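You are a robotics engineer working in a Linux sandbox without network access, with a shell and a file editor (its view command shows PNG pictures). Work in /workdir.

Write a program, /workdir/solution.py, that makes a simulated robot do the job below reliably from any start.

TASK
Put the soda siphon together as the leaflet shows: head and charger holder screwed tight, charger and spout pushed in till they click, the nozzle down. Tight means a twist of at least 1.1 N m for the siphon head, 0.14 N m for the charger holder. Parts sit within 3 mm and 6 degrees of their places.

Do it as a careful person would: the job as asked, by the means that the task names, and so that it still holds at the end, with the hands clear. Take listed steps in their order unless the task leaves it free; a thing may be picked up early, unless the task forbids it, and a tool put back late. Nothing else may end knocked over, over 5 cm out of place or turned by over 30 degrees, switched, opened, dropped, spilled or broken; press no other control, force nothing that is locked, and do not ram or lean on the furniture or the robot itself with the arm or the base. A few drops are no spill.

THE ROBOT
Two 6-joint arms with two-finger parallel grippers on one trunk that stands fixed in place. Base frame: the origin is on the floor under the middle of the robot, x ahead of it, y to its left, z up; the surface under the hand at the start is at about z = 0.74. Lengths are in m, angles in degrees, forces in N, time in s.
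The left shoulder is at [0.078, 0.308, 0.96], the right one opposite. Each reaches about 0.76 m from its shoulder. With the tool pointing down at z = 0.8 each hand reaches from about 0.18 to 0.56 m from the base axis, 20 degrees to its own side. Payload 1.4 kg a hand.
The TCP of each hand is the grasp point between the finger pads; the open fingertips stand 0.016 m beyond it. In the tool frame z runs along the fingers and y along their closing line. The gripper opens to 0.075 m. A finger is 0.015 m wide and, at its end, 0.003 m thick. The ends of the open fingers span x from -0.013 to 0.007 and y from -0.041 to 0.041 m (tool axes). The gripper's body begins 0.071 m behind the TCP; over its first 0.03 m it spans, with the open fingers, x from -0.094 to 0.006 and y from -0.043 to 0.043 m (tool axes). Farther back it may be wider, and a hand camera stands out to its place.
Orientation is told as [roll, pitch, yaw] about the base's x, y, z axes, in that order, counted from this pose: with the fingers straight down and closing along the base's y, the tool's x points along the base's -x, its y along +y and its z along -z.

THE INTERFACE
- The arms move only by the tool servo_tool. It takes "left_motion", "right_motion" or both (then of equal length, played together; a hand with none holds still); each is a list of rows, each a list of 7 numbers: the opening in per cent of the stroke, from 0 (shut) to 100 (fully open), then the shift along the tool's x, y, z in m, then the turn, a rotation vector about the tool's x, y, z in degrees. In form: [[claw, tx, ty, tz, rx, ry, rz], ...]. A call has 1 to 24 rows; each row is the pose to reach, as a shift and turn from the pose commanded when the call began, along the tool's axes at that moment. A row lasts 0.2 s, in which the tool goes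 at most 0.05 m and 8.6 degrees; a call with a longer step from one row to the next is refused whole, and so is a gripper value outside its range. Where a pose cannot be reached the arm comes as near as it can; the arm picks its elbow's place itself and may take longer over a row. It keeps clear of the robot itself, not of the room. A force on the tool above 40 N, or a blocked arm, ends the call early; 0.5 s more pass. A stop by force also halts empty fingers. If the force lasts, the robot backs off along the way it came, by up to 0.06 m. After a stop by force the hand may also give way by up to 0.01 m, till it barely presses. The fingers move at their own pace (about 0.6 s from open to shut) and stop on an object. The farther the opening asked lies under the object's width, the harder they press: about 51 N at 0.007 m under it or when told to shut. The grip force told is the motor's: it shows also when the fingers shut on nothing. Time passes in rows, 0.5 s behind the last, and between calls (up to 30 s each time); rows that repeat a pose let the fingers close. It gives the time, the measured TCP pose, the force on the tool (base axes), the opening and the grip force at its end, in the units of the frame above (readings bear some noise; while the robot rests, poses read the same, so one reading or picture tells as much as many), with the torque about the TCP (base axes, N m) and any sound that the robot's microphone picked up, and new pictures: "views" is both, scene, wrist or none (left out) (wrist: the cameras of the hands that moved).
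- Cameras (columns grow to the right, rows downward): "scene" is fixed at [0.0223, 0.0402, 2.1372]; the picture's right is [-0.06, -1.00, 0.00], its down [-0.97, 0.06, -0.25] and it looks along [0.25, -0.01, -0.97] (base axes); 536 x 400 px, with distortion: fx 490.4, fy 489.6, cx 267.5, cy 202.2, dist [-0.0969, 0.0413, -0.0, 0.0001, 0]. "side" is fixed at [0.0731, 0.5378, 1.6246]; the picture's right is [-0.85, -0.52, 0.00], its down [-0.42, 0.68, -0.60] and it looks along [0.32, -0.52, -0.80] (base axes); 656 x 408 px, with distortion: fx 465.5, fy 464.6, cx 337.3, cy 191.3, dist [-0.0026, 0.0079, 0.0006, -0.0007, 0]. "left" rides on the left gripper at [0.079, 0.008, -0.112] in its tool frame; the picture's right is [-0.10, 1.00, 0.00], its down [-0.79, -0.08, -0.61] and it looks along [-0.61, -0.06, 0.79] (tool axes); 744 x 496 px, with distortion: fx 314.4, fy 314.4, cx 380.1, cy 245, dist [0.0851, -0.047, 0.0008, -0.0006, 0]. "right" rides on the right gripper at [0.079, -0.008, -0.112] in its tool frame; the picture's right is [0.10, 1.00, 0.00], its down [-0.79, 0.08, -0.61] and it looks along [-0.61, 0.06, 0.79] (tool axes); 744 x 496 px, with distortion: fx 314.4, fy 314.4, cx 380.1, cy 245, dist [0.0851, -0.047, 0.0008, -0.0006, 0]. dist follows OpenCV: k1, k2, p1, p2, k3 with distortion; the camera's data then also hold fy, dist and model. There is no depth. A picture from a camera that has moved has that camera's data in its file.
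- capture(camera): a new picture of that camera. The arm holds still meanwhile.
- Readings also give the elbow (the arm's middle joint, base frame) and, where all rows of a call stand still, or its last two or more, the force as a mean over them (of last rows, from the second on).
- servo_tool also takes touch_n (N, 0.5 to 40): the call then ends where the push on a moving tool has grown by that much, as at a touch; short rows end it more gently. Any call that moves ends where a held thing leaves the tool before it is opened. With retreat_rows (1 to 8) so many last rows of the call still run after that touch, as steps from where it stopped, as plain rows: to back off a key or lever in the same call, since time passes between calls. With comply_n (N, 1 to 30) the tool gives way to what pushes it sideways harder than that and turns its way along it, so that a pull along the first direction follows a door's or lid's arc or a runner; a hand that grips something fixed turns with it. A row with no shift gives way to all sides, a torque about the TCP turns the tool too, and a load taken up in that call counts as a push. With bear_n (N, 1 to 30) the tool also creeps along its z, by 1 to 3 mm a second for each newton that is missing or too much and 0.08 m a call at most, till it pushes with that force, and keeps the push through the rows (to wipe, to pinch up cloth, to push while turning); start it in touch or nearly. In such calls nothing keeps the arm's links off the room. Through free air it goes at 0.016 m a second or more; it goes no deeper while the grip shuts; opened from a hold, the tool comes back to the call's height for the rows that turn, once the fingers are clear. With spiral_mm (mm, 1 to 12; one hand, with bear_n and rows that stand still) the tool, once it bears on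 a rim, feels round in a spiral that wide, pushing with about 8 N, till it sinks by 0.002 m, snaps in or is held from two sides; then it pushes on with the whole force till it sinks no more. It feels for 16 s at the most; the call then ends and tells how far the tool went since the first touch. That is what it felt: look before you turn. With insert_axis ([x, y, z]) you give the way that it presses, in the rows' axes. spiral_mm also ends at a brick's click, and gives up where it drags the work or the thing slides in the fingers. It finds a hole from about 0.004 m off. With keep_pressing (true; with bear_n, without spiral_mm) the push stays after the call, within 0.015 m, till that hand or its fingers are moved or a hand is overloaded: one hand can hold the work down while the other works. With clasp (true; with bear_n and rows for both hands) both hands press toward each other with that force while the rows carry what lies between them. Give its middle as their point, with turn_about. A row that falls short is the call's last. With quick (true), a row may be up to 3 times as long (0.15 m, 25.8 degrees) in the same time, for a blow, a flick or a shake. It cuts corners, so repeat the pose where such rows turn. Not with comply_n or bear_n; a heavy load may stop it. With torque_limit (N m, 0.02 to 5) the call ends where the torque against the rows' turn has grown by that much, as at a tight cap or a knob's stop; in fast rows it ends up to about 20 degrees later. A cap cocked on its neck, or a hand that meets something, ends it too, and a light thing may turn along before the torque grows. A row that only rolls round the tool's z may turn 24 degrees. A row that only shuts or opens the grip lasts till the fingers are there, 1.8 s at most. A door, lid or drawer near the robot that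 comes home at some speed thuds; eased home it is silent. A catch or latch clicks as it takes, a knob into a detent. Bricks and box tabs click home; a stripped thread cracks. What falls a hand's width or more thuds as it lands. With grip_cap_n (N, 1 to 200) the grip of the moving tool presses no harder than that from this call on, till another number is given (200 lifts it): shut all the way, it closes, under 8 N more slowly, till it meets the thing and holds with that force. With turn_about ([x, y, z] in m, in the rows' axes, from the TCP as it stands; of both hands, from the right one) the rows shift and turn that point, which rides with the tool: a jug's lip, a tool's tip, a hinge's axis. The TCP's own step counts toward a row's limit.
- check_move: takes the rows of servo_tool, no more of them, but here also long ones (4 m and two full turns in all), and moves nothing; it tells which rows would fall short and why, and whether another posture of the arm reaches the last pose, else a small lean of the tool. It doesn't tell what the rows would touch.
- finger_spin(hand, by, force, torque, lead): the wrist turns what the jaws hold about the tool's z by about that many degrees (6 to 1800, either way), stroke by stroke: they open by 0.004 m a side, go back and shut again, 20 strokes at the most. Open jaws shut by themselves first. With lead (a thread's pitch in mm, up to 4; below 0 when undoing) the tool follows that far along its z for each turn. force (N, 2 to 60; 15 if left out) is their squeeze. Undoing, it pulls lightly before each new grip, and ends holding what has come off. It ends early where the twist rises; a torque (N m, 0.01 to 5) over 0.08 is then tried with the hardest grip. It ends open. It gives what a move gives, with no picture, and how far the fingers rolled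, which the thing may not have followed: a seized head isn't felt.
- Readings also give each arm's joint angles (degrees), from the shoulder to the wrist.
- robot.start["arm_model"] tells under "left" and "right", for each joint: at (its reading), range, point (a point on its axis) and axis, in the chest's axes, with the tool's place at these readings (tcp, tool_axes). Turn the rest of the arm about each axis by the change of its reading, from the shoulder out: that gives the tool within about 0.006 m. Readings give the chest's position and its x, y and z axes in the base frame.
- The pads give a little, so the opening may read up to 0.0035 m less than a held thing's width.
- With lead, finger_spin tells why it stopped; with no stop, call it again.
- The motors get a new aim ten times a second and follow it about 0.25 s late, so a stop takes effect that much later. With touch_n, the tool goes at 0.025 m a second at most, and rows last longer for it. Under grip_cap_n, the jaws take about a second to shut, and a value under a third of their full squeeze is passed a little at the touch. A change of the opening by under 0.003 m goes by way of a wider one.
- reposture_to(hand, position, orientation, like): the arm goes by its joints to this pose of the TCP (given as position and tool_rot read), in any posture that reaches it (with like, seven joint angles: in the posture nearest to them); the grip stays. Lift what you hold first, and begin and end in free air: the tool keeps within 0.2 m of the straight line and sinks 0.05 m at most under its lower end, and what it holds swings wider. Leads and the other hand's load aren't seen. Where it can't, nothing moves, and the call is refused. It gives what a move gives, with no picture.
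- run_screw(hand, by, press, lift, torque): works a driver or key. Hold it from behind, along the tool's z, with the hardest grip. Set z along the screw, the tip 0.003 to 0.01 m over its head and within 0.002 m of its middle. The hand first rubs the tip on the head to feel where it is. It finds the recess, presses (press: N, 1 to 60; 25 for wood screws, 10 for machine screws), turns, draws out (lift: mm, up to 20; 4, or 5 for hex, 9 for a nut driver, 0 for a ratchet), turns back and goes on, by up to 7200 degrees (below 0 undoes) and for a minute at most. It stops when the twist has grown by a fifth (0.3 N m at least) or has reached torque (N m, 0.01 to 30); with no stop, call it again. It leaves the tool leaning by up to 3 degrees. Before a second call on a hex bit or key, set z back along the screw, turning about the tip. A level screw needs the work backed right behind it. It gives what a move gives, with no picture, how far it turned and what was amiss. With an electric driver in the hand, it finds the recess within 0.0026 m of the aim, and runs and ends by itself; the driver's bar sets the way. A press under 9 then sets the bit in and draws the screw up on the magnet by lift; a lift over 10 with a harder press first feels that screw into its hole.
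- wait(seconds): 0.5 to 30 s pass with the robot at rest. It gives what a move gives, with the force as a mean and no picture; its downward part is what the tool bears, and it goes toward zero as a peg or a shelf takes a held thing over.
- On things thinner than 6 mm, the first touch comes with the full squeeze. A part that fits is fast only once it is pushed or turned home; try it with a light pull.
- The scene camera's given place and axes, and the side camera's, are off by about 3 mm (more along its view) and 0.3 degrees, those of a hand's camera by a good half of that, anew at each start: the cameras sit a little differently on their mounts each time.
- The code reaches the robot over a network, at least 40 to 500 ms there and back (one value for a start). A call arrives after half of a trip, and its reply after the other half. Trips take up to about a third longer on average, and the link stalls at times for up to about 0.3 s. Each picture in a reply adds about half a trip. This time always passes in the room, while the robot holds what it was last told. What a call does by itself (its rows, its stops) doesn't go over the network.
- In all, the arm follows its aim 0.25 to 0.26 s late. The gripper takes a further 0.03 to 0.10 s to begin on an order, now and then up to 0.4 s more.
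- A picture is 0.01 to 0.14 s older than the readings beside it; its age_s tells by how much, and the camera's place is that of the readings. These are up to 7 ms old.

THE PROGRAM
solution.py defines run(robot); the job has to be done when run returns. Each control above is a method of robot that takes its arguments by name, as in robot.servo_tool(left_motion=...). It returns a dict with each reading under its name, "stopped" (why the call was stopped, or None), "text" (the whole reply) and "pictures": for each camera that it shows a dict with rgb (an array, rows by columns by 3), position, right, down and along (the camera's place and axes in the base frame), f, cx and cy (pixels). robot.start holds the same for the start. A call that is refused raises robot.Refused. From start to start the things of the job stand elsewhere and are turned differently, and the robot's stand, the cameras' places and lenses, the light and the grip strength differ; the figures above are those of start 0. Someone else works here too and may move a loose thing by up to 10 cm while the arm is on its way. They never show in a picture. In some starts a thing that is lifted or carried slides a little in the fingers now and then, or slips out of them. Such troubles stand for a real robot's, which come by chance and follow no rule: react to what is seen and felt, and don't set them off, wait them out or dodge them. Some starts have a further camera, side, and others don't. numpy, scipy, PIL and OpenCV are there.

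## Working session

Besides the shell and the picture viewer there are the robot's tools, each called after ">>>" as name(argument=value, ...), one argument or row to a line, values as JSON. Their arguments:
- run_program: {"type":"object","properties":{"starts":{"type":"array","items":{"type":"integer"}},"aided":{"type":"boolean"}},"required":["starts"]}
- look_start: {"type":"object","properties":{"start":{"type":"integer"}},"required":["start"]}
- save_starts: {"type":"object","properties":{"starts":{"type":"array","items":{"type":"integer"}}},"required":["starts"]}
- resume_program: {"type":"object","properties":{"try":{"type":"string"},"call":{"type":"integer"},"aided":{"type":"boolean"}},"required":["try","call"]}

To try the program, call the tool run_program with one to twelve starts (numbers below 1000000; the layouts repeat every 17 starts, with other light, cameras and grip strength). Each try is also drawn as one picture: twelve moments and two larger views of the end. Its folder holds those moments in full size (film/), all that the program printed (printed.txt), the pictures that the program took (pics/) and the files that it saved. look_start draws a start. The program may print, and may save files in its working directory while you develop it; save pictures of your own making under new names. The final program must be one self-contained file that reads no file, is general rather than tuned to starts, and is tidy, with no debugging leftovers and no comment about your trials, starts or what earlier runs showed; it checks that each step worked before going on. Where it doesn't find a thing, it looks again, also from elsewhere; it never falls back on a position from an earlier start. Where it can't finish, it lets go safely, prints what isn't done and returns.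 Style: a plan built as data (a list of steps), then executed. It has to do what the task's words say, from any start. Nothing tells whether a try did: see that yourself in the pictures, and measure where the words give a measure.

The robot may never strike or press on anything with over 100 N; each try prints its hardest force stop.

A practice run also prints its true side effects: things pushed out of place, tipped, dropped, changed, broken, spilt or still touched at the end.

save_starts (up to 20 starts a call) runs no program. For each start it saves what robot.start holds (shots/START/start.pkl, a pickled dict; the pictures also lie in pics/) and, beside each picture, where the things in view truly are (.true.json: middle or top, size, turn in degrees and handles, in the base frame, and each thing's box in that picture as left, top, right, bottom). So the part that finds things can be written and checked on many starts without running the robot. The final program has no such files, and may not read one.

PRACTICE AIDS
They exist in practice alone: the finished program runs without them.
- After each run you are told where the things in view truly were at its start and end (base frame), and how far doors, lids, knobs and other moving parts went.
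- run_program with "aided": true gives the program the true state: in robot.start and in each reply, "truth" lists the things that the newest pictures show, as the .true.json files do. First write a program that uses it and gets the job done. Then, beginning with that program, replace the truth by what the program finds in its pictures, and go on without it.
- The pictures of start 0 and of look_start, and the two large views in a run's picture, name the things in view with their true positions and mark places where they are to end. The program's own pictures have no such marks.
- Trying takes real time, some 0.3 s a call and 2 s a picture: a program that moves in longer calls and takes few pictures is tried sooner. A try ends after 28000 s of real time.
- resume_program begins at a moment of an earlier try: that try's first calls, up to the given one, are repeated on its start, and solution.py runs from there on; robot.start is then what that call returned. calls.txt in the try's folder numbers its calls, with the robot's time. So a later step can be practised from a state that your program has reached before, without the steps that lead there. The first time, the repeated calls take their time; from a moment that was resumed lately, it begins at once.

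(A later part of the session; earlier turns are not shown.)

```bash
cd /workdir; cat src/j_job.py src/k_main.py
```

```text
# ---------------------------------------------------------------- looking round

SURVEY = [(0.25, 0.32, 0, 0), (0.38, 0.33, 12, 0), (0.38, 0.17, 15, 30), (0.26, 0.13, 0, 10)]
RESTLESS = spread((0.25, 0.25, 0.02), (0.02, 0.02, 0.1))
PUSHED = spread((2.5, 2.5, 0.1), (0.1, 0.1, 2))
SLIPPED = spread(0.6, (1, 2.2, 1))


def park(rig, side):
    """A hand goes out of the way, unless it holds the siphon."""
    goal = rig.belief.posture(side, PARKED[side])[0]
    if (side not in rig.grips or rig.belief.load(side)) and effort(rig.belief.q[side], goal) > 8:
        rig.travel(side, goal)


def survey(rig):
    """Both hands photograph the table in turn."""
    belief, shots = rig.belief, []
    for side in sorted(SIDES, key=lambda s: -abs(belief.pose(s)[1, 3])):
        park(rig, side)
    for side in SIDES:
        for x, y, tilt, yaw in SURVEY:
            tool = pose((x, y * OUTWARD[side], 0.99), tool_turns([tilt], [-yaw * OUTWARD[side]])[0])
            rig.travel(side, belief.posture(side, tool)[0])
            shots.append(Shot(rig.eyes, side, rig.picture(side)))
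        park(rig, side)
    read_survey(rig.eyes, shots)
    middle = pose(origin(belief.pose("leaflet")) - 0.18 * X)
    rig.missing = {name: (middle, {}) for name in MARKS if name not in belief.local}


def look(rig, side, *sought):
    """Takes a picture and brings the belief up to date. Tells of each thing whether it is seen, or None if unsure."""
    belief = rig.belief
    view = rig.eyes.view(side, rig.picture(side))
    for thing in belief.things():
        if belief.parent[thing] is None and thing != "leaflet":
            belief.loosen(thing, RESTLESS)
    rig.eyes.track_fingers(view)
    return rig.eyes.track_all(view, sought)


def confirmed(rig, name, sides):
    """Whether a closer look shows a thing where it is believed to be; if not, it is forgotten."""
    belief = rig.belief
    for side in sides:
        q = viewpoint(rig, side, apply(belief.pose(name), SHAPES[name].centre)[None], subject=belief.stack(name))
        if q is not None:
            rig.travel(side, q)
            if look(rig, side, name)[name]:
                return True
    belief.forget(name)
    return False


def on_its_seat(rig, name, last):
    """Whether a lost part that was last over its seat now sits there."""
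    belief, part = rig.belief, PARTS.get(name)
    if part is None or part.base not in belief.local or belief.root(part.base) != "foot":
        return False
    off = inverse(belief.pose(part.base) @ part.seat) @ last
    if norm(cross(origin(off), np.array(part.way))) > 0.03:
        return False
    belief.put(name, part.seat @ spins(yaw_of(off)), spread((1, 1, 3), (2, 2, 8)), part.base)
    return confirmed(rig, name, [side for side in (WORKER, HELPER) if side not in rig.grips])


def search(rig, name, last):
    """Looks for a thing on the table from one place after another, first where it last was."""
    belief, shots = rig.belief, []
    hold(rig, None)
    for side in SIDES:
        rise(rig, side)
        rig.claw[side] = rig.claw[side] if side in rig.grips else 100.0
    middle = origin(belief.pose("leaflet")) - 0.18 * X
    places = [middle + (x, y, 0) for x in (-0.1, 0.08) for y in np.arange(-0.3, 0.31, 0.12)]
    for place in [np.r_[last[:2], TABLE]] + sorted(places, key=lambda p: norm(p - last)):
        points = place + np.array(box((-0.04, 0.04), (-0.04, 0.04), (0.02,)))
        side = max(SIDES, key=lambda s: place[1] * OUTWARD[s] - 0.3 * (s in rig.grips))
        park(rig, OTHER[side])
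        q = viewpoint(rig, side, points, distances=(0.33, 0.4), tilts=(8, 22, 35))
        if q is not None:
            rig.travel(side, q)
            shots.append(Shot(rig.eyes, side, rig.picture(side)))
            rig.eyes.track_all(shots[-1].recall(rig.eyes))
            if len(shots) > 1 and find_in_shots(rig.eyes, shots[:-4:-1], name):
                if confirmed(rig, name, (side, OTHER[side])):
                    return True
                shots = []
    return False


def find_all(rig):
    """Finds what is lost, and what has not shown where it should."""
    belief = rig.belief
    for name in [name for name in belief.things() if belief.parent[name] is None]:
        if all(rig.eyes.misses[other] > 1 for other in belief.stack(name)[:2]):
            rig.lose(name)
    for name in (name for name in MARKS if name in rig.missing):
        last, borne = rig.missing[name]
        if not (on_its_seat(rig, name, last) or search(rig, name, apply(last, SHAPES[name].centre))):
            raise Trouble(f"the {name} is nowhere to be seen")
        del rig.missing[name]
        for other, (local, parent) in borne.items():
            belief.local[name] = belief.local[name] @ spins(yaw_of(last) - yaw_of(belief.pose(name)))
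            belief.put(other, local, spread(0.7, (1, 1, 8)), parent)


def rise(rig, side):
    """A low hand goes straight up, as far as there is room."""
    hand, room = rig.belief.pose(side), Room(rig.belief, rig.widths, side)
    goals = rig.belief.eased(side, shifted(hand, np.arange(0.03, 0.97 - hand[2, 3], 0.03)[:, None] * Z))
    if len(goals):
        free = np.isfinite(np.cumsum(rate(room, goals[:, None])))
        if free.any():
            rig.go(side, goals[free][-1])


# ---------------------------------------------------------------- taking and putting

def over_table(tool, width):
    """The tool's pose, raised where the fingertips would touch the table."""
    tips = np.array(box((-6, 5.5), (-width / 2 / MM - 2.3, width / 2 / MM + 2.3), (16,))) * MM
    return shifted(tool, max(TABLE + 0.5 * MM - apply(tool, tips)[:, 2].min(), 0) * Z)


def grasp(rig, side, name, grip, taken):
    """Brings the open hand to a part, watching it, and shuts the fingers on it."""
    belief, planned = rig.belief, rig.belief.pose(name)
    unspun = lambda T: T @ spins(yaw_of(inverse(T) @ planned) * PARTS[name].round)
    tool = lambda back: backed(over_table(unspun(belief.pose(name)) @ taken, grip.opening()), back)
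    rig.claw[side] = grip.opening() / STROKE * 100
    rig.travel(side, belief.posture(side, belief.eased(side, tool(STAND_OFF)))[0])
    belief.loosen(belief.root(name), PUSHED)
    for back, pace in ((0.012, 0.35), (0, 0.2)):
        expected, seen = origin(tool(0)), look(rig, side, name)
        if seen[name] is False or (back and not any(seen[other] for other in belief.stack(name))):
            back_off(rig, side)
            if belief.parent[name] is None:
                rig.lose(name)
            raise Trouble(f"the {name} is not where it was")
        if norm(origin(tool(0)) - expected) > 0.02:
            raise Trouble(f"the {name} has moved")
        rig.go(side, belief.eased(side, tool(back)) if back else tool(0), pace)
    rig.trim(side, tool(0), 1.2, tries=3)
    if norm(rig.miss(side, tool(0))[0]) > 6:
        back_off(rig, side)
        raise Trouble(f"the hand does not get to the {name}")
    rig.grip(side, 0)
    if not -5 < rig.widths[side] / MM - grip.width < 3.5:
        let_go(rig, side, grip.opening())
        if belief.parent[name] is None:
            rig.lose(name)
        raise Trouble(f"the fingers did not close on the {name}")
    rig.grips[side] = grip


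def back_off(rig, side):
    hand = rig.belief.pose(side)
    for goal in (rig.belief.eased(side, backed(hand, 0.04)), shifted(hand, 0.04 * Z)):
        if rig.belief.posture(side, goal)[1] > 0:
            return rig.go(side, goal, 0.3)


def let_go(rig, side, width):
    rig.grips.pop(side, None)
    rig.grip(side, width)
    back_off(rig, side)


def hold(rig, grip):
    """The helping hand steadies the siphon with this grip; with None it lets go."""
    belief = rig.belief
    if rig.grips.get(HELPER) is grip or belief.load(HELPER):
        return
    if HELPER in rig.grips:
        let_go(rig, HELPER, rig.grips[HELPER].opening())
    if grip:
        park(rig, WORKER)
        cost, taken = choose_hold(rig, grip)
        if not np.isfinite(cost):
            raise Trouble("the helping hand cannot get at the siphon")
        grasp(rig, HELPER, "bottle", grip, taken)
        rig.steady = belief.q[HELPER]
    belief.loosen("foot", PUSHED)
    belief.loosen("bottle", spread((0.5, 0.5, 0.1), 0.7))
    look(rig, HELPER)


def take(rig, name, choice):
    """Lifts a part, or draws it off its base."""
    belief, part, side, grip = rig.belief, PARTS[name], choice.side, choice.grip
    if not np.isfinite(choice.cost):
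        raise Trouble(f"no hand can take the {name} to its place")
    park(rig, OTHER[side])
    belief.local[name] = belief.local[name] @ choice.spin
    grasp(rig, side, name, grip, choice.grasp)
    out = -rotate(axes(belief.pose(name)), part.way) * (part.entry * MM + HOVER) if belief.parent[name] else LIFT * Z
    middle = apply(choice.grasp, grip.middle())
    belief.attach(name, side)
    belief.loosen(name, spread((0.7, 3, 0.5), (2, 1, 2)), middle)
    belief.tie(name, side, middle, (0, 0, 0), [1], 0.3)
    rig.go(side, shifted(belief.pose(side), out), pace=0.3)
    check_hold(rig, side)


def may_have_slid(rig, side, cov=SLIPPED):
    belief, name = rig.belief, rig.belief.load(side)
    belief.loosen(name, cov, apply(inverse(belief.local[name]), rig.grips[side].middle()))


def check_hold(rig, side):
    """Sees how the part lies in the fingers now."""
    may_have_slid(rig, side)
    look(rig, side, rig.belief.load(side))


def rate_held(rig, side, goals, entry):
    name = rig.belief.load(side)
    return rate_placings(rig, side, name, rig.grips[side], inverse(rig.belief.local[name])[None], goals, entry)[0]


def hover(rig, side, frame, seats, entry):
    """Carries a held part to just before the best of its seats; returns the tool's pose as a function of the way left."""
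    belief, name = rig.belief, rig.belief.load(side)
    cost = rate_held(rig, side, belief.pose(frame) @ seats, entry)
    if not np.isfinite(cost.min()):
        raise Trouble(f"the {name} cannot be put down as it is held")
    chosen = seats[cost.argmin()]
    out = -np.array(PARTS[name].way) if entry else axes(chosen).T @ Z
    tool = lambda left: belief.pose(frame) @ chosen @ pose(out * left * MM) @ inverse(belief.local[name])
    hovers = np.array([tool(entry + HOVER / MM + more) for more in (20, 10, 0)])
    cost = rate(Room(belief, rig.widths, side), hovers[:, None]) + (0, 2, 4)
    rig.travel(side, belief.posture(side, hovers[cost.argmin() if np.isfinite(cost.min()) else -1])[0])
    if frame:
        belief.loosen(belief.root(frame), PUSHED)
    check_hold(rig, side)
    return tool


def set_down(rig, side, goals):
    """Lowers a held part till it stands, and lets it go."""
    belief, name = rig.belief, rig.belief.load(side)
    tool = hover(rig, side, None, goals, 0)
    rig.trim(side, tool(22), 1.5, origin(belief.local[name]), tries=2)
    rig.go(side, tool(4), pace=0.3)
    rig.go(side, tool(-1), pace=0.15, free=False)
    belief.attach(name, None)
    let_go(rig, side, (rig.grips[side].width + 12) * MM)
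    belief.loosen(name, spread(2, 3))
    if goals[0][2, 2] > 0.99:
        belief.tie(name, None, (0, 0, 0), origin(goals[0]), [2], 0.1, (Z, Z), 0.1)
    if look(rig, side, name)[name] is False:
        rig.lose(name)
        raise Trouble(f"the {name} did not stay where it was put")


def move(rig, name, goals):
    """Puts a part elsewhere on the table."""
    choice = choose(rig, name, goals)
    take(rig, name, choice)
    set_down(rig, choice.side, goals)


# ---------------------------------------------------------------- fitting

def doubt_across(belief, name):
    """The covariance of a part's leading end against its base, across its way and in the room's axes."""
    part = PARTS[name]
    way = rotate(axes(part.seat), part.way)
    across = axes(belief.pose(part.base)) @ (np.eye(3) - np.outer(way, way))
    return across @ belief.doubt(name, part.base) @ across.T


def widest_doubt(belief, name):
    return np.sqrt(np.linalg.eigvalsh(doubt_across(belief, name))[-1])


def watch(rig, side, name, later):
    """A free hand goes where its camera shows best how a part meets its base."""
    belief = rig.belief
    if side in rig.grips:
        return
    points = np.array([origin(belief.pose(name)), apply(belief.pose(name), SHAPES[name].centre)])
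    doubt = doubt_across(belief, name)
    q = viewpoint(rig, side, points, doubt * (3 * MM) ** 2 / np.trace(doubt), belief.stack(PARTS[name].base), later)
    if q is not None:
        rig.claw[side] = 100.0
        rig.travel(side, q)
        look(rig, side, name)


def astray(rig, side, name):
    """Both hands look at a held part and its base; True if the siphon should show but does not.
    Unless the other hand sees the part, it may have slid in the fingers."""
    mark = "bottle" if "bottle" in rig.belief.stack("foot") else "foot"
    across = look(rig, OTHER[side], name, mark)
    if not across[name]:
        may_have_slid(rig, side)
    seen = (across[mark], look(rig, side, name, mark)[mark])
    return False in seen and True not in seen


def line_up(rig, side, name, tool):
    """Moves and looks until it is sure where the part's leading end is before its seat."""
    belief, part, other = rig.belief, PARTS[name], OTHER[side]
    later = belief.posture(side, np.array([tool(part.entry), tool(part.entry / 2), tool(0)]))[0]
    sure = (0.35 + part.play / 3.5) * MM
    watch(rig, other, name, later)
    for slack in (1, 1.3, 1.7, 2.5, 3):
        rig.go(side, tool(part.entry + 5), pace=0.2)
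        if astray(rig, side, name):
            raise Trouble(f"the {part.base} is not where it was")
        if widest_doubt(belief, name) > slack * sure:
            watch(rig, other, name, later)
        elif norm(rig.miss(side, tool(part.entry + 5), origin(belief.local[name]))[0]) < 4 * slack:
            return
    raise Trouble(f"the {name} does not line up with its place")


def push(rig, side, name, goal, slack=6):
    """Leads a held part along its way to within some mm of a goal. Where it meets a rim, it feels round for the way in."""
    belief = rig.belief
    way, share = rotate(axes(belief.pose(name)), PARTS[name].way), np.r_[1:25, 0] / 24
    spiral = rotate(turn(way, 1080 * share), unit(cross(way, X - Y + Z))) * share[:, None]
    for path in [rig.line(side, goal, 0.004)] + [belief.posture(side, shifted(goal, spiral * mm * MM))[0] for mm in (4, 7)]:
        rig.follow(side, path, free=False)
        if rig.miss(side, goal, origin(belief.local[name]))[0] @ way > -slack or "snap" in rig.heard:
            return
    if not PARTS[name].snaps:
        raise Trouble(f"the {name} does not go in")
    rig.go(side, goal, 0.2, free=False)


def enter(rig, side, name, tool):
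    """Leads the part home past its rims, seeing on the way that it does go in."""
    belief, part = rig.belief, PARTS[name]
    way = rotate(axes(belief.pose(name)), part.way)
    for rim in (part.entry, *part.rims):
        left = max(rim - 8, part.over)
        rig.trim(side, tool(rim + 4), max(part.play / 4, 0.55), origin(belief.local[name]), way)
        push(rig, side, name, tool(left))
        if "snap" not in rig.heard and rim == part.entry:
            may_have_slid(rig, side, SLIPPED / 2)
            if astray(rig, side, name) or widest_doubt(belief, name) > max(part.play, 2.5) * MM:
                raise Trouble(f"the {name} is not seen going in")
            off = apply(inverse(belief.pose(part.base) @ part.seat), origin(belief.pose(name))) / MM
            if -off @ part.way > left + 6 + part.snaps or norm(cross(off, np.array(part.way))) > part.play + 2.5:
                raise Trouble(f"the {name} misses its place")
    if not part.snaps and left > part.over:
        push(rig, side, name, tool(part.over), 6 + np.clip(1.5 * part.over, 0, 6))


def press_home(rig, side, name):
    """Pushes harder and harder until the part clicks, while the other hand pushes back."""
    belief, other = rig.belief, OTHER[side]
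    way, at = rotate(axes(belief.pose(name)), PARTS[name].way), origin(belief.pose(name))
    slack = {hand: rig.drives[hand].command for hand in SIDES}
    for push in np.arange(3, 19, 3)[:, None] * way:
        clicked = "snap" in rig.heard
        back = rig.strain(other, -push, at) + rig.strain(other, push * Z, origin(belief.pose("bottle")))
        if not rig.ramp({side: slack[side] + rig.strain(side, push, at), other: slack[other] + back}) or clicked:
            break
    rig.ramp({side: belief.q[side] + rig.drives[side].trail[:, 0], other: slack[other]})
    if "snap" not in rig.heard:
        raise Trouble(f"the {name} does not click")


def settle(belief, name, rows=(0, 1, 2)):
    """The part is known to sit on its base."""
    part = PARTS[name]
    mouth = -np.array(part.way) * part.entry * MM
    belief.tie(name, part.base, mouth, apply(part.seat, mouth), list(rows), 0.7, (Z, Z), 1.0)


def insert(rig, side, name):
    """Puts a held part on its base, and sees that it sits there."""
    belief, part = rig.belief, PARTS[name]
    tool = hover(rig, side, part.base, part.seats(), part.entry)
    try:
        line_up(rig, side, name, tool)
        rig.heard = ""
        enter(rig, side, name, tool)
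        if part.snaps:
            press_home(rig, side, name)
    except Trouble:
        if belief.load(side):
            rig.go(side, tool(part.entry + HOVER / MM), pace=0.2)
            belief.loosen("foot", PUSHED)
            if astray(rig, side, name):
                rig.lose("foot")
        raise
    belief.attach(name, part.base)
    let_go(rig, side, (rig.grips[side].width + 12) * MM)
    belief.local[name] = belief.local[name] @ pose(np.array(part.way) * max(part.over, 0) * 0.7 * MM)
    belief.loosen(name, spread((1.5, 1.5, 2 + part.over / 3), 2), -np.array(part.way) * part.entry * MM)
    if not part.snaps:
        if not any([look(rig, hand, name)[name] for hand in (side, OTHER[side])]):
            rig.lose(name)
        if not seated(belief, name):
            raise Trouble(f"the {name} does not sit in its place")
    settle(belief, name)


# ---------------------------------------------------------------- screwing

def wind(rig, name, thread, degrees):
    """Turns a gripped part clockwise along its thread by so many degrees, or until it is tight and the twist
    rises no more. Returns how far it went before it began to bind, and the greatest twist."""
    belief, drive, sense = rig.belief, rig.drives[WORKER], np.sign(degrees)
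    hand, axis = belief.pose(WORKER), pose(origin(belief.pose(name)))

    def postures(angles):
        screw = pose(-np.outer(2 + sense * thread.pitch * angles / 360, Z) * MM, turn(Z, -sense * angles))
        return belief.posture(WORKER, axis @ screw @ inverse(axis) @ hand)[0]

    aim, went, careful, borne, twists = 0.0, 0.0, 0, 0.0, [0.0]
    while aim < abs(degrees) and max(twists) < (thread.enough if twists[-1] < max(twists) else thread.aim):
        last, aim = aim, min(aim + (thread.step if careful else 50), abs(degrees))
        if careful:
            more, borne = max(twists[-1], 0) - borne, max(twists[-1], 0)
            step = np.diff(postures(np.array([last, aim])), axis=0)[0] + rig.strain(WORKER, torque=-sense * more * Z)
            done = rig.ramp({WORKER: drive.command + step})
        else:
            done, borne = rig.follow(WORKER, postures(np.linspace(last, aim, 6)[1:]), 0.6, free=False,
                                     torque_limit=thread.snug + 0.04), 0.0
        if "out of reach" in rig.reply["text"]:
            degrees = 0
        turned = (40 - sense * np.degrees(angle_about(Z, hand[:3, 1], belief.pose(WORKER)[:3, 1]))) % 360 - 40
        twists.append(sense * (rig.reply[WORKER + "_ft_torque"][2] - sense * drive.trail[5, 1] * STIFFNESS[5]))
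        careful = 3 if not done or twists[-1] > thread.snug else max(careful - 1, 0)
        aim = aim if done else max(turned, last + 1)
        went = turned if max(twists[:-1]) < 0.5 else went
    return sense * went, max(twists)


def stroke(rig, name, thread, wanted):
    """Takes hold of a part on its thread, turns it and lets go; returns how far it went, and the greatest twist."""
    belief = rig.belief
    hold(rig, thread.hold)
    taken, degrees = choose_stroke(rig, name, thread.grip, wanted)
    grasp(rig, WORKER, name, thread.grip, taken)
    turned, twist = wind(rig, name, thread, degrees)
    rig.relax(WORKER)
    sunk = min(thread.pitch * turned / 360, max(off_seat(belief, name)[0] + thread.travel, 0))
    belief.local[name] = belief.local[name] @ seat(0, 0, -sunk, -turned)
    belief.loosen(name, spread((0.3, 0.3, 0.7), (0.5, 0.5, 4 + 6 * twist)))
    belief.loosen("foot", PUSHED)
    belief.loosen("bottle", spread((0.5, 0.5, 0.1), (twist, twist, 0)))
    settle(belief, name, (0, 1))
    let_go(rig, WORKER, thread.grip.opening())
    look(rig, WORKER, name)
    return turned, twist


# ---------------------------------------------------------------- the steps

def place_foot(rig):
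    """Clears a spot that both hands reach well, and stands the foot on it."""
    belief = rig.belief
    rig.spot, in_the_way = choose_spot(belief)
    for name in in_the_way:
        move(rig, name, free_place(rig, name))
    if norm(rig.spot - origin(belief.pose("foot"))) > 0.008:
        move(rig, "foot", pose(rig.spot) @ SPINS)
    if norm(rig.spot - origin(belief.pose("foot"))) > 0.012:
        raise Trouble("the foot is not on its spot")


def fit(rig, name):
    """Brings a part to its seat, by way of another place on the table if no one grasp will do."""
    belief, part = rig.belief, PARTS[name]
    sides = (WORKER,) if part.hold else SIDES
    seats = lambda: belief.pose(part.base) @ part.seats()
    best = lambda: choose(rig, name, seats(), part.entry, sides)
    if belief.stack("foot") == ["foot"] and norm(rig.spot - origin(belief.pose("foot"))) > 0.025:
        tidy_up(rig)
        place_foot(rig)
    if belief.parent[name] in SIDES and not np.isfinite(rate_held(rig, belief.parent[name], seats(), part.entry).min()):
        set_down(rig, belief.parent[name], free_place(rig, name, sides))
    if belief.parent[name] not in SIDES:
        if seated(belief, name) and not part.snaps:
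            return
        hold(rig, part.hold)
        if (choice := best()).cost > 25 and part.hold:
            hold(rig, None)
            choice = best()
        for _ in range(3):
            if choice.cost > 25 + 5 * belief.leeway / MM:
                move(rig, name, free_place(rig, name, sides))
                choice = best()
        take(rig, name, choice)
    hold(rig, part.hold)
    insert(rig, belief.parent[name], name)


def screw(rig, name):
    """Turns a part, stroke by stroke, until it is tight and all the way down. If it binds early, it is turned back."""
    thread = THREADS[name]
    for _ in range(30):
        twist = stroke(rig, name, thread, 360)[1]
        if twist >= thread.enough:
            break
        if twist > 0.6:
            hold(rig, None)
    else:
        raise Trouble(f"the {name} does not get tight")
    look(rig, HELPER)
    sunk = -off_seat(rig.belief, name)[0]
    if sunk < thread.travel - 3:
        left = 360 * max(sunk / thread.pitch, 0.5)
        for _ in range(8):
            left += stroke(rig, name, thread, -left)[0] if left > 30 else 0
        raise Trouble(f"the {name} binds before it is down")


def swivel(rig):
    """Turns the whole siphon until its lever points to the helping hand, which then can hold it by the collar."""
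    belief = rig.belief
    hold(rig, None)
    park(rig, HELPER)
    along = (belief.pose("bottle") @ choose_hold(rig, COLLAR, without=["head"])[1])[:3, 2]
    yaw = np.clip(np.degrees(np.arctan2(along[0], -along[1])), -55, -25)
    for _ in range(4):
        by = (yaw_of(belief.pose("head")) - yaw + 180) % 360 - 180
        if abs(by) < 7:
            return
        stroke(rig, "head", dataclasses.replace(THREADS["head"], pitch=0, hold=None), by)
    raise Trouble("the siphon does not turn")


def stand_clear(rig):
    hold(rig, None)
    for side in SIDES:
        park(rig, side)


def tidy_up(rig, keep=()):
    """After a mishap: what is lost is looked for, and the hands give up what the step does not need."""
    belief = rig.belief
    if WORKER in rig.grips and not belief.load(WORKER):
        rig.relax(WORKER)
        let_go(rig, WORKER, rig.grips[WORKER].opening())
    find_all(rig)
    for side in SIDES:
        if belief.load(side) and belief.load(side) not in keep:
            set_down(rig, side, free_place(rig, belief.load(side)))


PLAN = [
    ("look over the table", survey),
    ("stand the foot in the middle", place_foot),
    ("set the bottle in the foot", fit, "bottle"),
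    ("put the sleeve in the neck", fit, "sleeve"),
    ("put the riser tube in", fit, "tube"),
    ("lay the gasket on the tube", fit, "gasket"),
    ("set the head on the bottle", fit, "head"),
    ("screw the head tight", screw, "head"),
    ("turn the siphon toward the hands", swivel),
    ("push the spout in", fit, "spout"),
    ("push the charger in", fit, "charger"),
    ("set the holder over the charger", fit, "holder"),
    ("screw the holder tight", screw, "holder"),
    ("take the hands away", stand_clear),
]
TRIES = 10


def attempt(rig, action, arguments):
    """Tries a step until it works, halfway afresh with empty hands; False if it does not."""
    for count in range(TRIES):
        rig.belief.leeway = min(count, 5) * MM
        try:
            if count == TRIES // 2:
                tidy_up(rig)
                stand_clear(rig)
            tidy_up(rig, arguments)
            action(rig, *arguments)
            return True
        except Exception as trouble:
            print(f"Trouble: {trouble}.")
    return False


def run(robot):
    rig = Rig(robot)
    for number, (_, action, *arguments) in enumerate(PLAN):
        if not attempt(rig, action, arguments):
            rig.missing.clear()
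            attempt(rig, stand_clear, ())
            print("Not done:", "; ".join(step[0] for step in PLAN[number:]))
            return
    print("The siphon is put together.")
```

```bash
cd /workdir; cat src/b_shapes.py; cat t17.py; cat dev.py; cat drop.py; cat t51.py
```

```text
SURFACES = ("none", "hand", "black", "black top", "red", "chrome", "white", "white top", "blue",
            "orange", "gold", "gold top", "wood", "hole", "paper")


def rod(a, b, radius, surface):
    length = norm(np.subtract(b, a))
    return Lathe([(0, 0, ""), (radius, 0, surface), (radius, length, surface), (0, length, surface)],
                 a, np.subtract(b, a))


SHAPES = {
    "foot": Shape(Lathe([(0, 0, ""), (44.9, 0, "black"), (44.9, 4.8, "black"), (35.5, 21.8, "black"),
                         (32.5, 21.8, "black top"), (32.5, 5, "black"), (0, 5, "black top")])),
    "bottle": Shape(Lathe([(0, 0, ""), (26.5, 0, "red"), (29.8, 4, "red"), (29.8, 117, "red"), (28.4, 121.4, "red"),
                           (17.6, 142.7, "red"), (17.6, 165, "chrome"), (14.3, 165, "red"), (14.3, 140, "chrome"),
                           (0, 140, "chrome")])),
    "sleeve": Shape(Lathe([(9.2, 0, ""), (12, 0, "white"), (13.6, 4, "white"), (13.6, 50, "white"), (17.6, 50, "white"),
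                           (17.6, 56, "white"), (10.7, 56, "white top"), (9.2, 54, "white top"), (9.2, 0, "white")])),
    "tube": Shape(Lathe([(0, 0, ""), (4, 0, "blue"), (4, 138.5, "blue"), (9, 144.3, "blue"), (9, 150, "blue"),
                         (14.8, 150, "blue"), (14.8, 155, "blue"), (5.3, 155, "blue"), (5.3, 169, "blue"),
                         (4, 171, "blue"), (2.8, 171, "blue"), (0, 171, "hole")])),
    "gasket": Shape(Lathe([(6.2, 0, ""), (16, 0, "orange"), (16, 6.5, "orange"), (6.2, 6.5, "orange"),
                           (6.2, 0, "orange")])),
    "head": Shape(Lathe([(0, 0, ""), (24, 0, "chrome"), (24, 3, "chrome"), (24.8, 3, "black"), (24.8, 19.8, "black"),
                         (24, 19.8, "black"), (24.5, 22.7, "chrome"), (18, 32, "chrome"),
                         (18, 51, "chrome"), (12, 57.2, "chrome"), (0, 57.2, "chrome")]),
                  Lathe([(0, 10, ""), (9.3, 10, "chrome"), (9.3, 32.3, "chrome"), (5, 32.3, "chrome"), (5, 20, "hole"),
                         (0, 20, "hole")], (0, 0, 45), -Y),
                  Lathe([(0, 27, ""), (13.1, 27, "chrome"), (13.1, 42.2, "chrome"), (10.1, 42.2, "chrome"), (10.1, 53, "gold"),
                         (8.8, 54.4, "gold top"), (6, 54.4, "gold top"), (6, 44, "gold"), (0, 44, "gold")], (52, 0, 0)),
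                  rod((0, 3, 58), (0, 23, 63.8), 4.1, "black"), rod((0, 23, 63.8), (0, 41, 49), 4.1, "black"),
                  rod((0, 40.4, 51), (0, 47, 21), 4.1, "black"),
                  blanks=[Hull(box((12, 40), (-5, 5), (31, 41)), "chrome")]),
    "spout": Shape(Lathe([(0, -28, ""), (8.1, -28, "black"), (8.1, 0, "black"), (4.6, 0, "black"), (4.6, 10.2, "black"),
                          (3.7, 12, "black"), (0, 12, "black")], axis=X),
                   Lathe([(0, -26.5, ""), (2.7, -25.5, "black"), (4, -5, "black"), (7.3, -5, "black"), (7.3, 5, "black"),
                          (5.1, 7, "black"), (0, 7, "black")], (-35.7, 0, 0))),
    "charger": Shape(Lathe([(0, 0, ""), (4, 0, "gold"), (4, 8.7, "gold"), (8.9, 21, "gold"), (8.9, 57, "gold"),
                            (6.9, 62.5, "gold"), (0, 65.5, "gold")])),
    "holder": Shape(Lathe([(0, 0, ""), (14.2, 0, "black"), (14.2, 34.5, "black"), (15.1, 37, "black"),
                           (15.1, 61.5, "black"), (10.9, 72, "black"), (0, 73, "black")])),
    "block": Shape(Hull(box((-75, 75), (-35, 35), (0, 40)), "wood")),
    "leaflet": Shape(blanks=[Hull(box((0, 170), (-212, 212), (0,)) + box((165,), (-212, 212), (255,)), "paper")]),
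}

FINGER = ([(5.5, 0, 16), (-6, 0, 16), (5.5, 2.3, 16), (-6, 2.3, 16), (-11, 0, 8), (5, 0, -8), (5, 8.3, -8),
           (-22, 0, -8), (-22, 4, -8)],
          [(5, 0, -8), (5, 8.3, -8), (-22, 0, -8), (-22, 4, -8), (5, 24.5, -50), (5, 3, -50), (-58, 0, -50),
           (-58, 10, -50)],
          box((5, -94), (2, 25.5), (-50, -68)))


def hand_shape(side, width):
    """The gripper in its tool frame at this opening."""
    half, flip = width / 2 / MM, 1 if side == "right" else -1
    fingers = [[Hull([(x, sign * (half + y), z) for x, y, z in corners], "hand") for corners in FINGER]
               for sign in (-1, 1)]
    slide = Hull(box((4, -40), (-flip * (half + 25), flip * (36 - half)), (-59, -70)), "hand")
    body = Hull(box((2, -94), (-45, 43), (-69, -101)), "hand")
    wrist = Lathe([(0, -170, ""), (31, -170, "hand"), (31, -90, "hand"), (0, -90, "hand")], (-44, 0, 0))
    return Shape(*fingers[0][:2], *fingers[1][:2], blanks=(fingers[0][2], fingers[1][2], slide, body, wrist))

# offline dry run of the planner on true layouts
from t7 import *
LEAF={0:(.59,-.07),5:(.56,-.06),9:(.58,-.09)}
def fake(s):
    rig=true_belief(s); rig.grips={}; b=rig.belief
    if 'leaflet' not in b.local: b.put('leaflet',pose((*LEAF[s],TABLE)),spread(0,0))
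    return rig
def putat(b,n,T): b.put(n,T,spread(1,1))
def dohold(rig,grip):
    b=rig.belief; rig.grips.pop(HELPER,None); b.moved(HELPER,b.posture(HELPER,PARKED[HELPER])[0]); rig.widths[HELPER]=.075
    if grip is None: return ''
    c,g=choose_hold(rig,grip); T=b.pose('bottle')@g
    if np.isfinite(c): rig.grips[HELPER]=grip; b.moved(HELPER,b.posture(HELPER,T)[0]); rig.widths[HELPER]=grip.width*MM; rig.steady=b.q[HELPER]
    return f"H{c:.1f}@{np.degrees(np.arctan2(T[1,2],T[0,2])):.0f}/{degrees_between(T[:3,2],-Z):.0f} "
def strokes(rig,n):
    b=rig.belief; out=[]; L0=b.local[n]
    for y in range(0,180,30) if n=='head' else [0]:
        b.local[n]=L0@seat(0,0,-4,y)
        try: out.append(int(choose_stroke(rig,n,THREADS[n].grip,360)[1]))
        except Trouble: out.append(0)
    b.local[n]=L0@seat(0,0,-THREADS[n].travel); return f'S{out} '
def dry(s):
    rig=fake(s); b=rig.belief; t0=time.time()
    rig.spot,away=choose_spot(b); line=f'{s:2d} spot {rig.spot[0]*100:.0f},{rig.spot[1]*100:.0f} '
    def mv(n,goals):
        c=choose(rig,n,goals); putat(b,n,goals[0]); return f"mv {n[:4]} {(c.side or "-")[0]}{c.cost:.1f}>{goals[0][0,3]*100:.0f},{goals[0][1,3]*100:.0f} "
    for n in away: line+=mv(n,free_place(rig,n))
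    if norm(rig.spot-origin(b.pose('foot')))>.008: line+=mv('foot',pose(rig.spot)@SPINS)
    line+='| '
    for n in list(PARTS)[1:]:
        p=PARTS[n]; sides=(WORKER,) if p.hold else SIDES
        if n not in b.local: line+=f'{n[:4]} ? '; b.put(n,p.seat,spread(1,1),p.base); continue
        if n=='spout':
            dohold(rig,None); al=(b.pose('bottle')@choose_hold(rig,COLLAR,without=['head'])[1])[:3,2]; y0=np.degrees(np.arctan2(al[0],-al[1])); y=np.clip(y0,-55,-25)
            b.local['head']=b.local['head']@seat(0,0,0,y-yaw_of(b.pose('head'))); line+=f'yaw {y0:.0f} '+dohold(rig,COLLAR)
        dohold(rig,p.hold); g=b.pose(p.base)@p.seats(); c=choose(rig,n,g,p.entry,sides)
        if c.cost>25:
            line+=f'({c.cost:.0f}) '
            dohold(rig,None); c=choose(rig,n,g,p.entry,sides)
        if c.cost>25:
            try:
                line+=mv(n,free_place(rig,n,sides))
                c=choose(rig,n,g,p.entry,sides)
            except Trouble as e: line+='NOPLACE '
        line+=f'{n[:4]} {(c.side or "-")[0]}{tilt(c):.0f}:{c.cost:.0f} '
        b.put(n,p.seat,spread(1,1),p.base)
        if n=='head': line+=dohold(rig,BODY)
        if n in THREADS: line+=strokes(rig,n)
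    print(line,f'{time.time()-t0:.0f}s',flush=True)
if __name__=='__main__':
    for s in map(int,sys.argv[1:]): dry(s)


# ================================================================ development wrapper
import os, pickle, time, traceback
np.set_printoptions(precision=1, suppress=True, linewidth=200)
cv2.setNumThreads(1)
TRUE = {'siphon foot': 'foot', 'siphon bottle': 'bottle', 'neck sleeve': 'sleeve', 'riser tube': 'tube', 'head gasket': 'gasket',
        'siphon head': 'head', 'siphon spout': 'spout', 'soda charger': 'charger', 'charger holder': 'holder', 'drying block': 'block'}
DEV = dict(calls=0, truth={}, notes=[], rig=None, log=None, keep=True)


def L(*a):
    if DEV['log'] is None: DEV['log'] = open('log.txt', 'a')
    print(*a, file=DEV['log'], flush=True)


def _call(self, name, **kw):
    reply = _call0(self, name, **kw)
    DEV['calls'] += 1
    for t in reply.get('truth') or []:
        if t['name'] in TRUE: DEV['truth'][TRUE[t['name']]] = t
    if name != 'capture':
        with open('calls.pkl', 'ab') as f: pickle.dump((DEV['calls'], name, kw, {k: v for k, v in reply.items() if k != 'pictures'}, dict(self.belief.q)), f)
        sides = [s for s in SIDES if s + '_motion' in kw or kw.get('hand') == s] or SIDES
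        opts = {k: v for k, v in kw.items() if not k.endswith('_motion')}
        extra = [l for l in reply['text'].split('\n') if not l.startswith(('clock', 'left_', 'right_', 'chest', 'left joints', 'right joints'))]
        L(f" #{DEV['calls']} {reply['clock']:.0f}s {name[:5]}", *[f"{s[0]} n{len(kw.get(s + '_motion', []))} p{origin(self.belief.pose(s)) * 1000} F{np.array(reply.get(s + '_mean force', reply[s + '_force']))} T{np.round(reply[s + '_ft_torque'], 2).tolist()} w{self.widths[s] * 1000:.1f}/{reply[s + '_grip_force']:.0f}" for s in sides],
          opts or '', reply['stopped'] or '', ' '.join(extra)[:400])
    return reply


_call0, Rig.call = Rig.call, _call


def _go(self, side, goal, *a, **kw):
    reply = _go0(self, side, goal, *a, **kw)
    t = twist_to(goal, self.belief.pose(side))
    L(f"   go miss {t[:3] * 1000} {np.degrees(norm(t[3:])):.1f}deg")
    return reply


_go0, Rig.go = Rig.go, _go


def _trim(self, side, goal, mm, point=(0, 0, 0), *a, **kw):
    c = DEV['calls']
    r = _trim0(self, side, goal, mm, point, *a, **kw)
    off, angle = self.miss(side, goal, point)
    L(f"   trim {r} in {DEV['calls'] - c} miss {off} {angle:.1f}deg")
    return r


_trim0, Rig.trim = Rig.trim, _trim


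def _note(self, view, m):
    DEV['notes'].append((m.name, m.support, norm(m.z), m.outline.uv.copy() if len(m.outline.points) else None))


Eyes.note = _note


def _look(rig, side, *sought):
    DEV['notes'].clear()
    pic0 = rig.picture
    keep = []
    rig.picture = lambda s: keep.append(pic0(s)) or keep[-1]
    before = rig.belief.copy()
    try: result = _look0(rig, side, *sought)
    finally: del rig.picture
    seen = DEV['seen']
    im = cv2.resize(keep[0]['rgb'][..., ::-1], None, fx=2, fy=2)
    for n, s, z, uv in DEV['notes']:
        if uv is not None:
            for u in uv: cv2.circle(im, tuple(np.round(2 * u + .5).astype(int).tolist()), 1, (0, 255, 0) if seen.get(n, True) else (0, 0, 255), -1)
    cv2.imwrite(f"v{DEV['calls']:03d}.jpg", im, [cv2.IMWRITE_JPEG_QUALITY, 70])
    if DEV.get('keep'): pdump((before, dict(rig.widths), rig.eyes.grey, side, {k: v for k, v in keep[0].items() if k != 'rgb'}, cv2.imencode('.jpg', keep[0]['rgb'], [cv2.IMWRITE_JPEG_QUALITY, 97])[1]), f"v{DEV['calls']:03d}.pkl")
    L(f" #{DEV['calls']} LOOK {side[0]} {','.join(f'{n}={result[n]}' for n in sought)}", ' '.join(f"{n[:4]}{'+' if seen.get(n, True) else '?' if seen[n] is None else '!'}{s:.2f}/{z:.0f}" for n, s, z, _ in DEV['notes']))
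    b = rig.belief
    for n in b.things():
        if b.parent[n] in SIDES and PARTS.get(n):
            base = PARTS[n].base
            line = f"     {n} in hand {origin(b.local[n]) * 1000} ax {b.local[n][:3, 2] * 57.3}"
            if base in b.local:
                T = inverse(b.pose(base) @ PARTS[n].seat) @ b.pose(n)
                line += f" to seat {origin(T) * 1000} {degrees_between(T[:3, 2], Z):.1f}deg sd {np.sqrt(np.diag(b.doubt(n, base))) * 1000}"
                if n in DEV['truth'] and base in DEV['truth']:
                    e = (true_centre(b, n) - true_centre(b, base) - DEV['truth'][n]['centre'] + DEV['truth'][base]['centre']) * 1000
                    line += f" ERR {e} tilt {degrees_between(b.pose(n)[:3, 2], Z):.0f}/{DEV['truth'][n]['tilt']}"
            L(line)
    return result


def _track_all(self, *a, **kw):
    DEV['seen'] = _track_all0(self, *a, **kw)
    return DEV['seen']


_track_all0, Eyes.track_all = Eyes.track_all, _track_all


def _wind(rig, name, thread, degrees):
    r = _wind0(rig, name, thread, degrees)
    t = DEV['truth'].get(name)
    L(f"   WIND {name} plan {degrees:.0f} went {r[0]:.0f} twist {r[1]:.2f} friction {rig.drives[WORKER].trail[5, 1] * 10:.2f} short {off_seat(rig.belief, name)[0]:.1f}", (t['yaw'], t['foot_top_z'][0], t['tilt']) if t else '')
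    return r


_wind0, wind = wind, _wind


def _push(rig, side, name, goal, *a):
    c = DEV['calls']
    try: return _push0(rig, side, name, goal, *a)
    finally:
        b = rig.belief; T = inverse(b.pose(PARTS[name].base) @ PARTS[name].seat) @ b.pose(name)
        L(f"   PUSH {name} calls {DEV['calls'] - c} miss {rig.miss(side, goal, origin(b.local[name]))[0]} to seat {origin(T) * 1000}")


_push0, push = push, _push


def _take(rig, name, c):
    if c.grip: L(f"   TAKE {name} {c.side} cost {c.cost:.1f} grip {c.grip.at} tilt {degrees_between(c.grasp[:3, 2], -Z):.0f} up {c.grasp[2, 0]:.1f}")
    return _take0(rig, name, c)


_take0, take = take, _take
_look0, look = look, _look


def true_centre(b, n):
    return apply(b.pose(n), np.array({'head': (19.5e-3, 12.8e-3, .034), 'spout': (-.0155, 0, -.0095)}.get(n, SHAPES[n].centre)))


def dump(rig):
    b = rig.belief
    for n in b.things():
        if n == 'leaflet': continue
        t = DEV['truth'].get(n)
        if b.parent[n] or n == 'foot':
            L(f"    {n} on {b.parent[n]} {origin(b.local[n]) * 1000} tilt {degrees_between(b.local[n][:3, 2], Z):.1f} yaw {np.degrees(np.arctan2(*b.pose(n)[1::-1, 0])):.0f}",
              f"true {t['centre']} z{t['foot_top_z']} tilt {t['tilt']} yaw {t['yaw']}" if t else '')


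def save(rig, tag, i):
    state = {k: v for k, v in vars(rig).items() if k not in ('robot', 'reply')}
    pdump((state, DEV['calls'], DEV['truth'], i), f'state{tag}.pkl')


def restore(robot, path):
    state, DEV['calls'], DEV['truth'], i = pload(path)
    rig = Rig.__new__(Rig)
    vars(rig).update(state, robot=robot, reply=robot.start)
    known = [BODY, COLLAR] + [g for p in PARTS.values() for g in p.grips] + [t.grip for t in THREADS.values()]
    rig.grips = {s: min(known, key=lambda k: (k != g, k.at != g.at)) for s, g in rig.grips.items()}
    return rig, i


def attempt(rig, action, arguments):
    for k in range(TRIES):
        rig.belief.leeway = min(k, 5) * MM
        try:
            if k == TRIES // 2:
                tidy_up(rig)
                stand_clear(rig)
            tidy_up(rig, arguments)
            action(rig, *arguments)
            return True
        except Exception as trouble:
            if not isinstance(trouble, Trouble): L('!! CRASH', traceback.format_exc()); print('CRASH', repr(trouble))
            where = traceback.extract_tb(trouble.__traceback__)
            L(f"!! TROUBLE after call {DEV['calls']}: {trouble} <", ' '.join(f.name for f in where[1:] if f.name[0] != '_'))
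            dump(rig)
            save(rig, f"{DEV['step']}_{DEV['calls']}", DEV['step'])
            print(f"#{DEV['calls']} {trouble}")
    return False


def run(robot):
    t0 = time.time()
    rig, first = restore(robot, RESUME) if RESUME else (Rig(robot), 0)
    for i, (_, action, *arguments) in list(enumerate(PLAN))[first:]:
        L(f"== step {i} {action.__name__} {arguments} after call {DEV['calls']} real {time.time() - t0:.0f}s cpu {time.process_time():.0f}")
        DEV['step'] = i
        save(rig, i, i)
        try: ok = attempt(rig, action, arguments)
        except Exception as e:
            L(traceback.format_exc()); print('CRASH', i, action.__name__, arguments, repr(e)); dump(rig); return
        dump(rig)
        if not ok:
            L('== FAILED'); print('FAILED', i, action.__name__, arguments); return
    L(f"== end after call {DEV['calls']} real {time.time() - t0:.0f}s"); save(rig, len(PLAN), len(PLAN))

# ---- experiment: parts are let fall on the way
DROPS = {}
def _play(self, commands, **options):
    if 'drops' not in DEV:
        rng = np.random.default_rng(int(abs(self.robot.start['left_position'][0] + self.robot.start['right_position'][1]) * 1e5) + int(self.robot.start['pictures']['left']['rgb'].sum() % 1000) + DROP_SEED)
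        DEV['drops'] = True
        DROPS.update({n: int(rng.integers(3, 11)) for n in DROP_NAMES if rng.random() < DROP_SHARE.get(n, 0.3)})
        L('DROPS', DROPS)
    for side in commands:
        name = self.belief.load(side)
        if name in DROPS and len(commands[side]) >= 5 and len(commands) == 1:
            DROPS[name] -= len(commands[side])
            if DROPS[name] < 0:
                rows = commands[side][:len(commands[side]) + DROPS.pop(name) + 1]
                _play0(self, {side: rows})
                L('!! DROP', name, origin(self.belief.pose(name)) * 1000)
                self.claw[side] = min(100, (self.widths[side] + 0.01) / STROKE * 100)
                _play0(self, {side: np.array([rows[-1]] * 5)})
                self.claw[side] = 0
                _play0(self, {side: np.array([rows[-1]] * 5)})
                return False
    return _play0(self, commands, **options)
_play0, Rig.play = Rig.play, _play
DROP_NAMES = ['bottle', 'sleeve', 'tube', 'gasket', 'head', 'spout', 'charger', 'holder']
DROP_SHARE, DROP_SEED = dict(spout=0.7, charger=0.8, holder=0.8, head=0.45, gasket=0.1), 1
# why can a part not be taken: t51.py RUN STATE name
from lib import *
import sys
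d,tag,name=sys.argv[1:4]
rig=state(d,tag); b=rig.belief; tr=pload(f'runs/{d}/state{tag}.pkl')[2]
T=b.pose(name); print('believed',origin(T)*1000,'z axis',T[:3,2],'x axis',T[:3,0],'centre',apply(T,SHAPES[name].centre),'true',tr[name]['centre'],tr[name]['tilt'],tr[name]['foot_top_z'], 'leaflet',origin(b.pose('leaflet')))
part=PARTS[name]
for side in SIDES:
  for grip in part.grips:
    turns = spins(np.degrees(np.arctan2(T[2, 1], T[2, 0]))) @ SPINS if part.round else SPINS[:1]
    tools = (T @ turns @ grip.grasps()[:, None]).reshape(-1,4,4)
    room=room_for(rig,side,width=grip.opening())
    st=np.stack([tools,b.eased(side,backed(tools,STAND_OFF)),shifted(tools,LIFT*Z)],1)
    q,free=b.posture(side,st); ok=free.min(1)>2
    near = {other: -2.5 for other in b.stack(name)} | {"table": 0.3, name: 0.5} | part.near
    print(side,grip.at,'reachable',ok.sum(),'of',len(ok),'best free',free.min(1).max().round(1))
    if ok.any():
        g=room.gaps(q[ok].reshape(-1,6)).reshape(ok.sum(),3,-1).min(1)-room.needs(4,**near)
        for i in np.argsort(-g.min(1))[:3]: print('     ',{n:round(x*1000,1) for n,x in zip(room.names,g[i]) if x<0.002},'tilt',degrees_between(tools[ok][i][:3,2],-Z).round(), 'side',tools[ok][i][2,1].round(2))
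```

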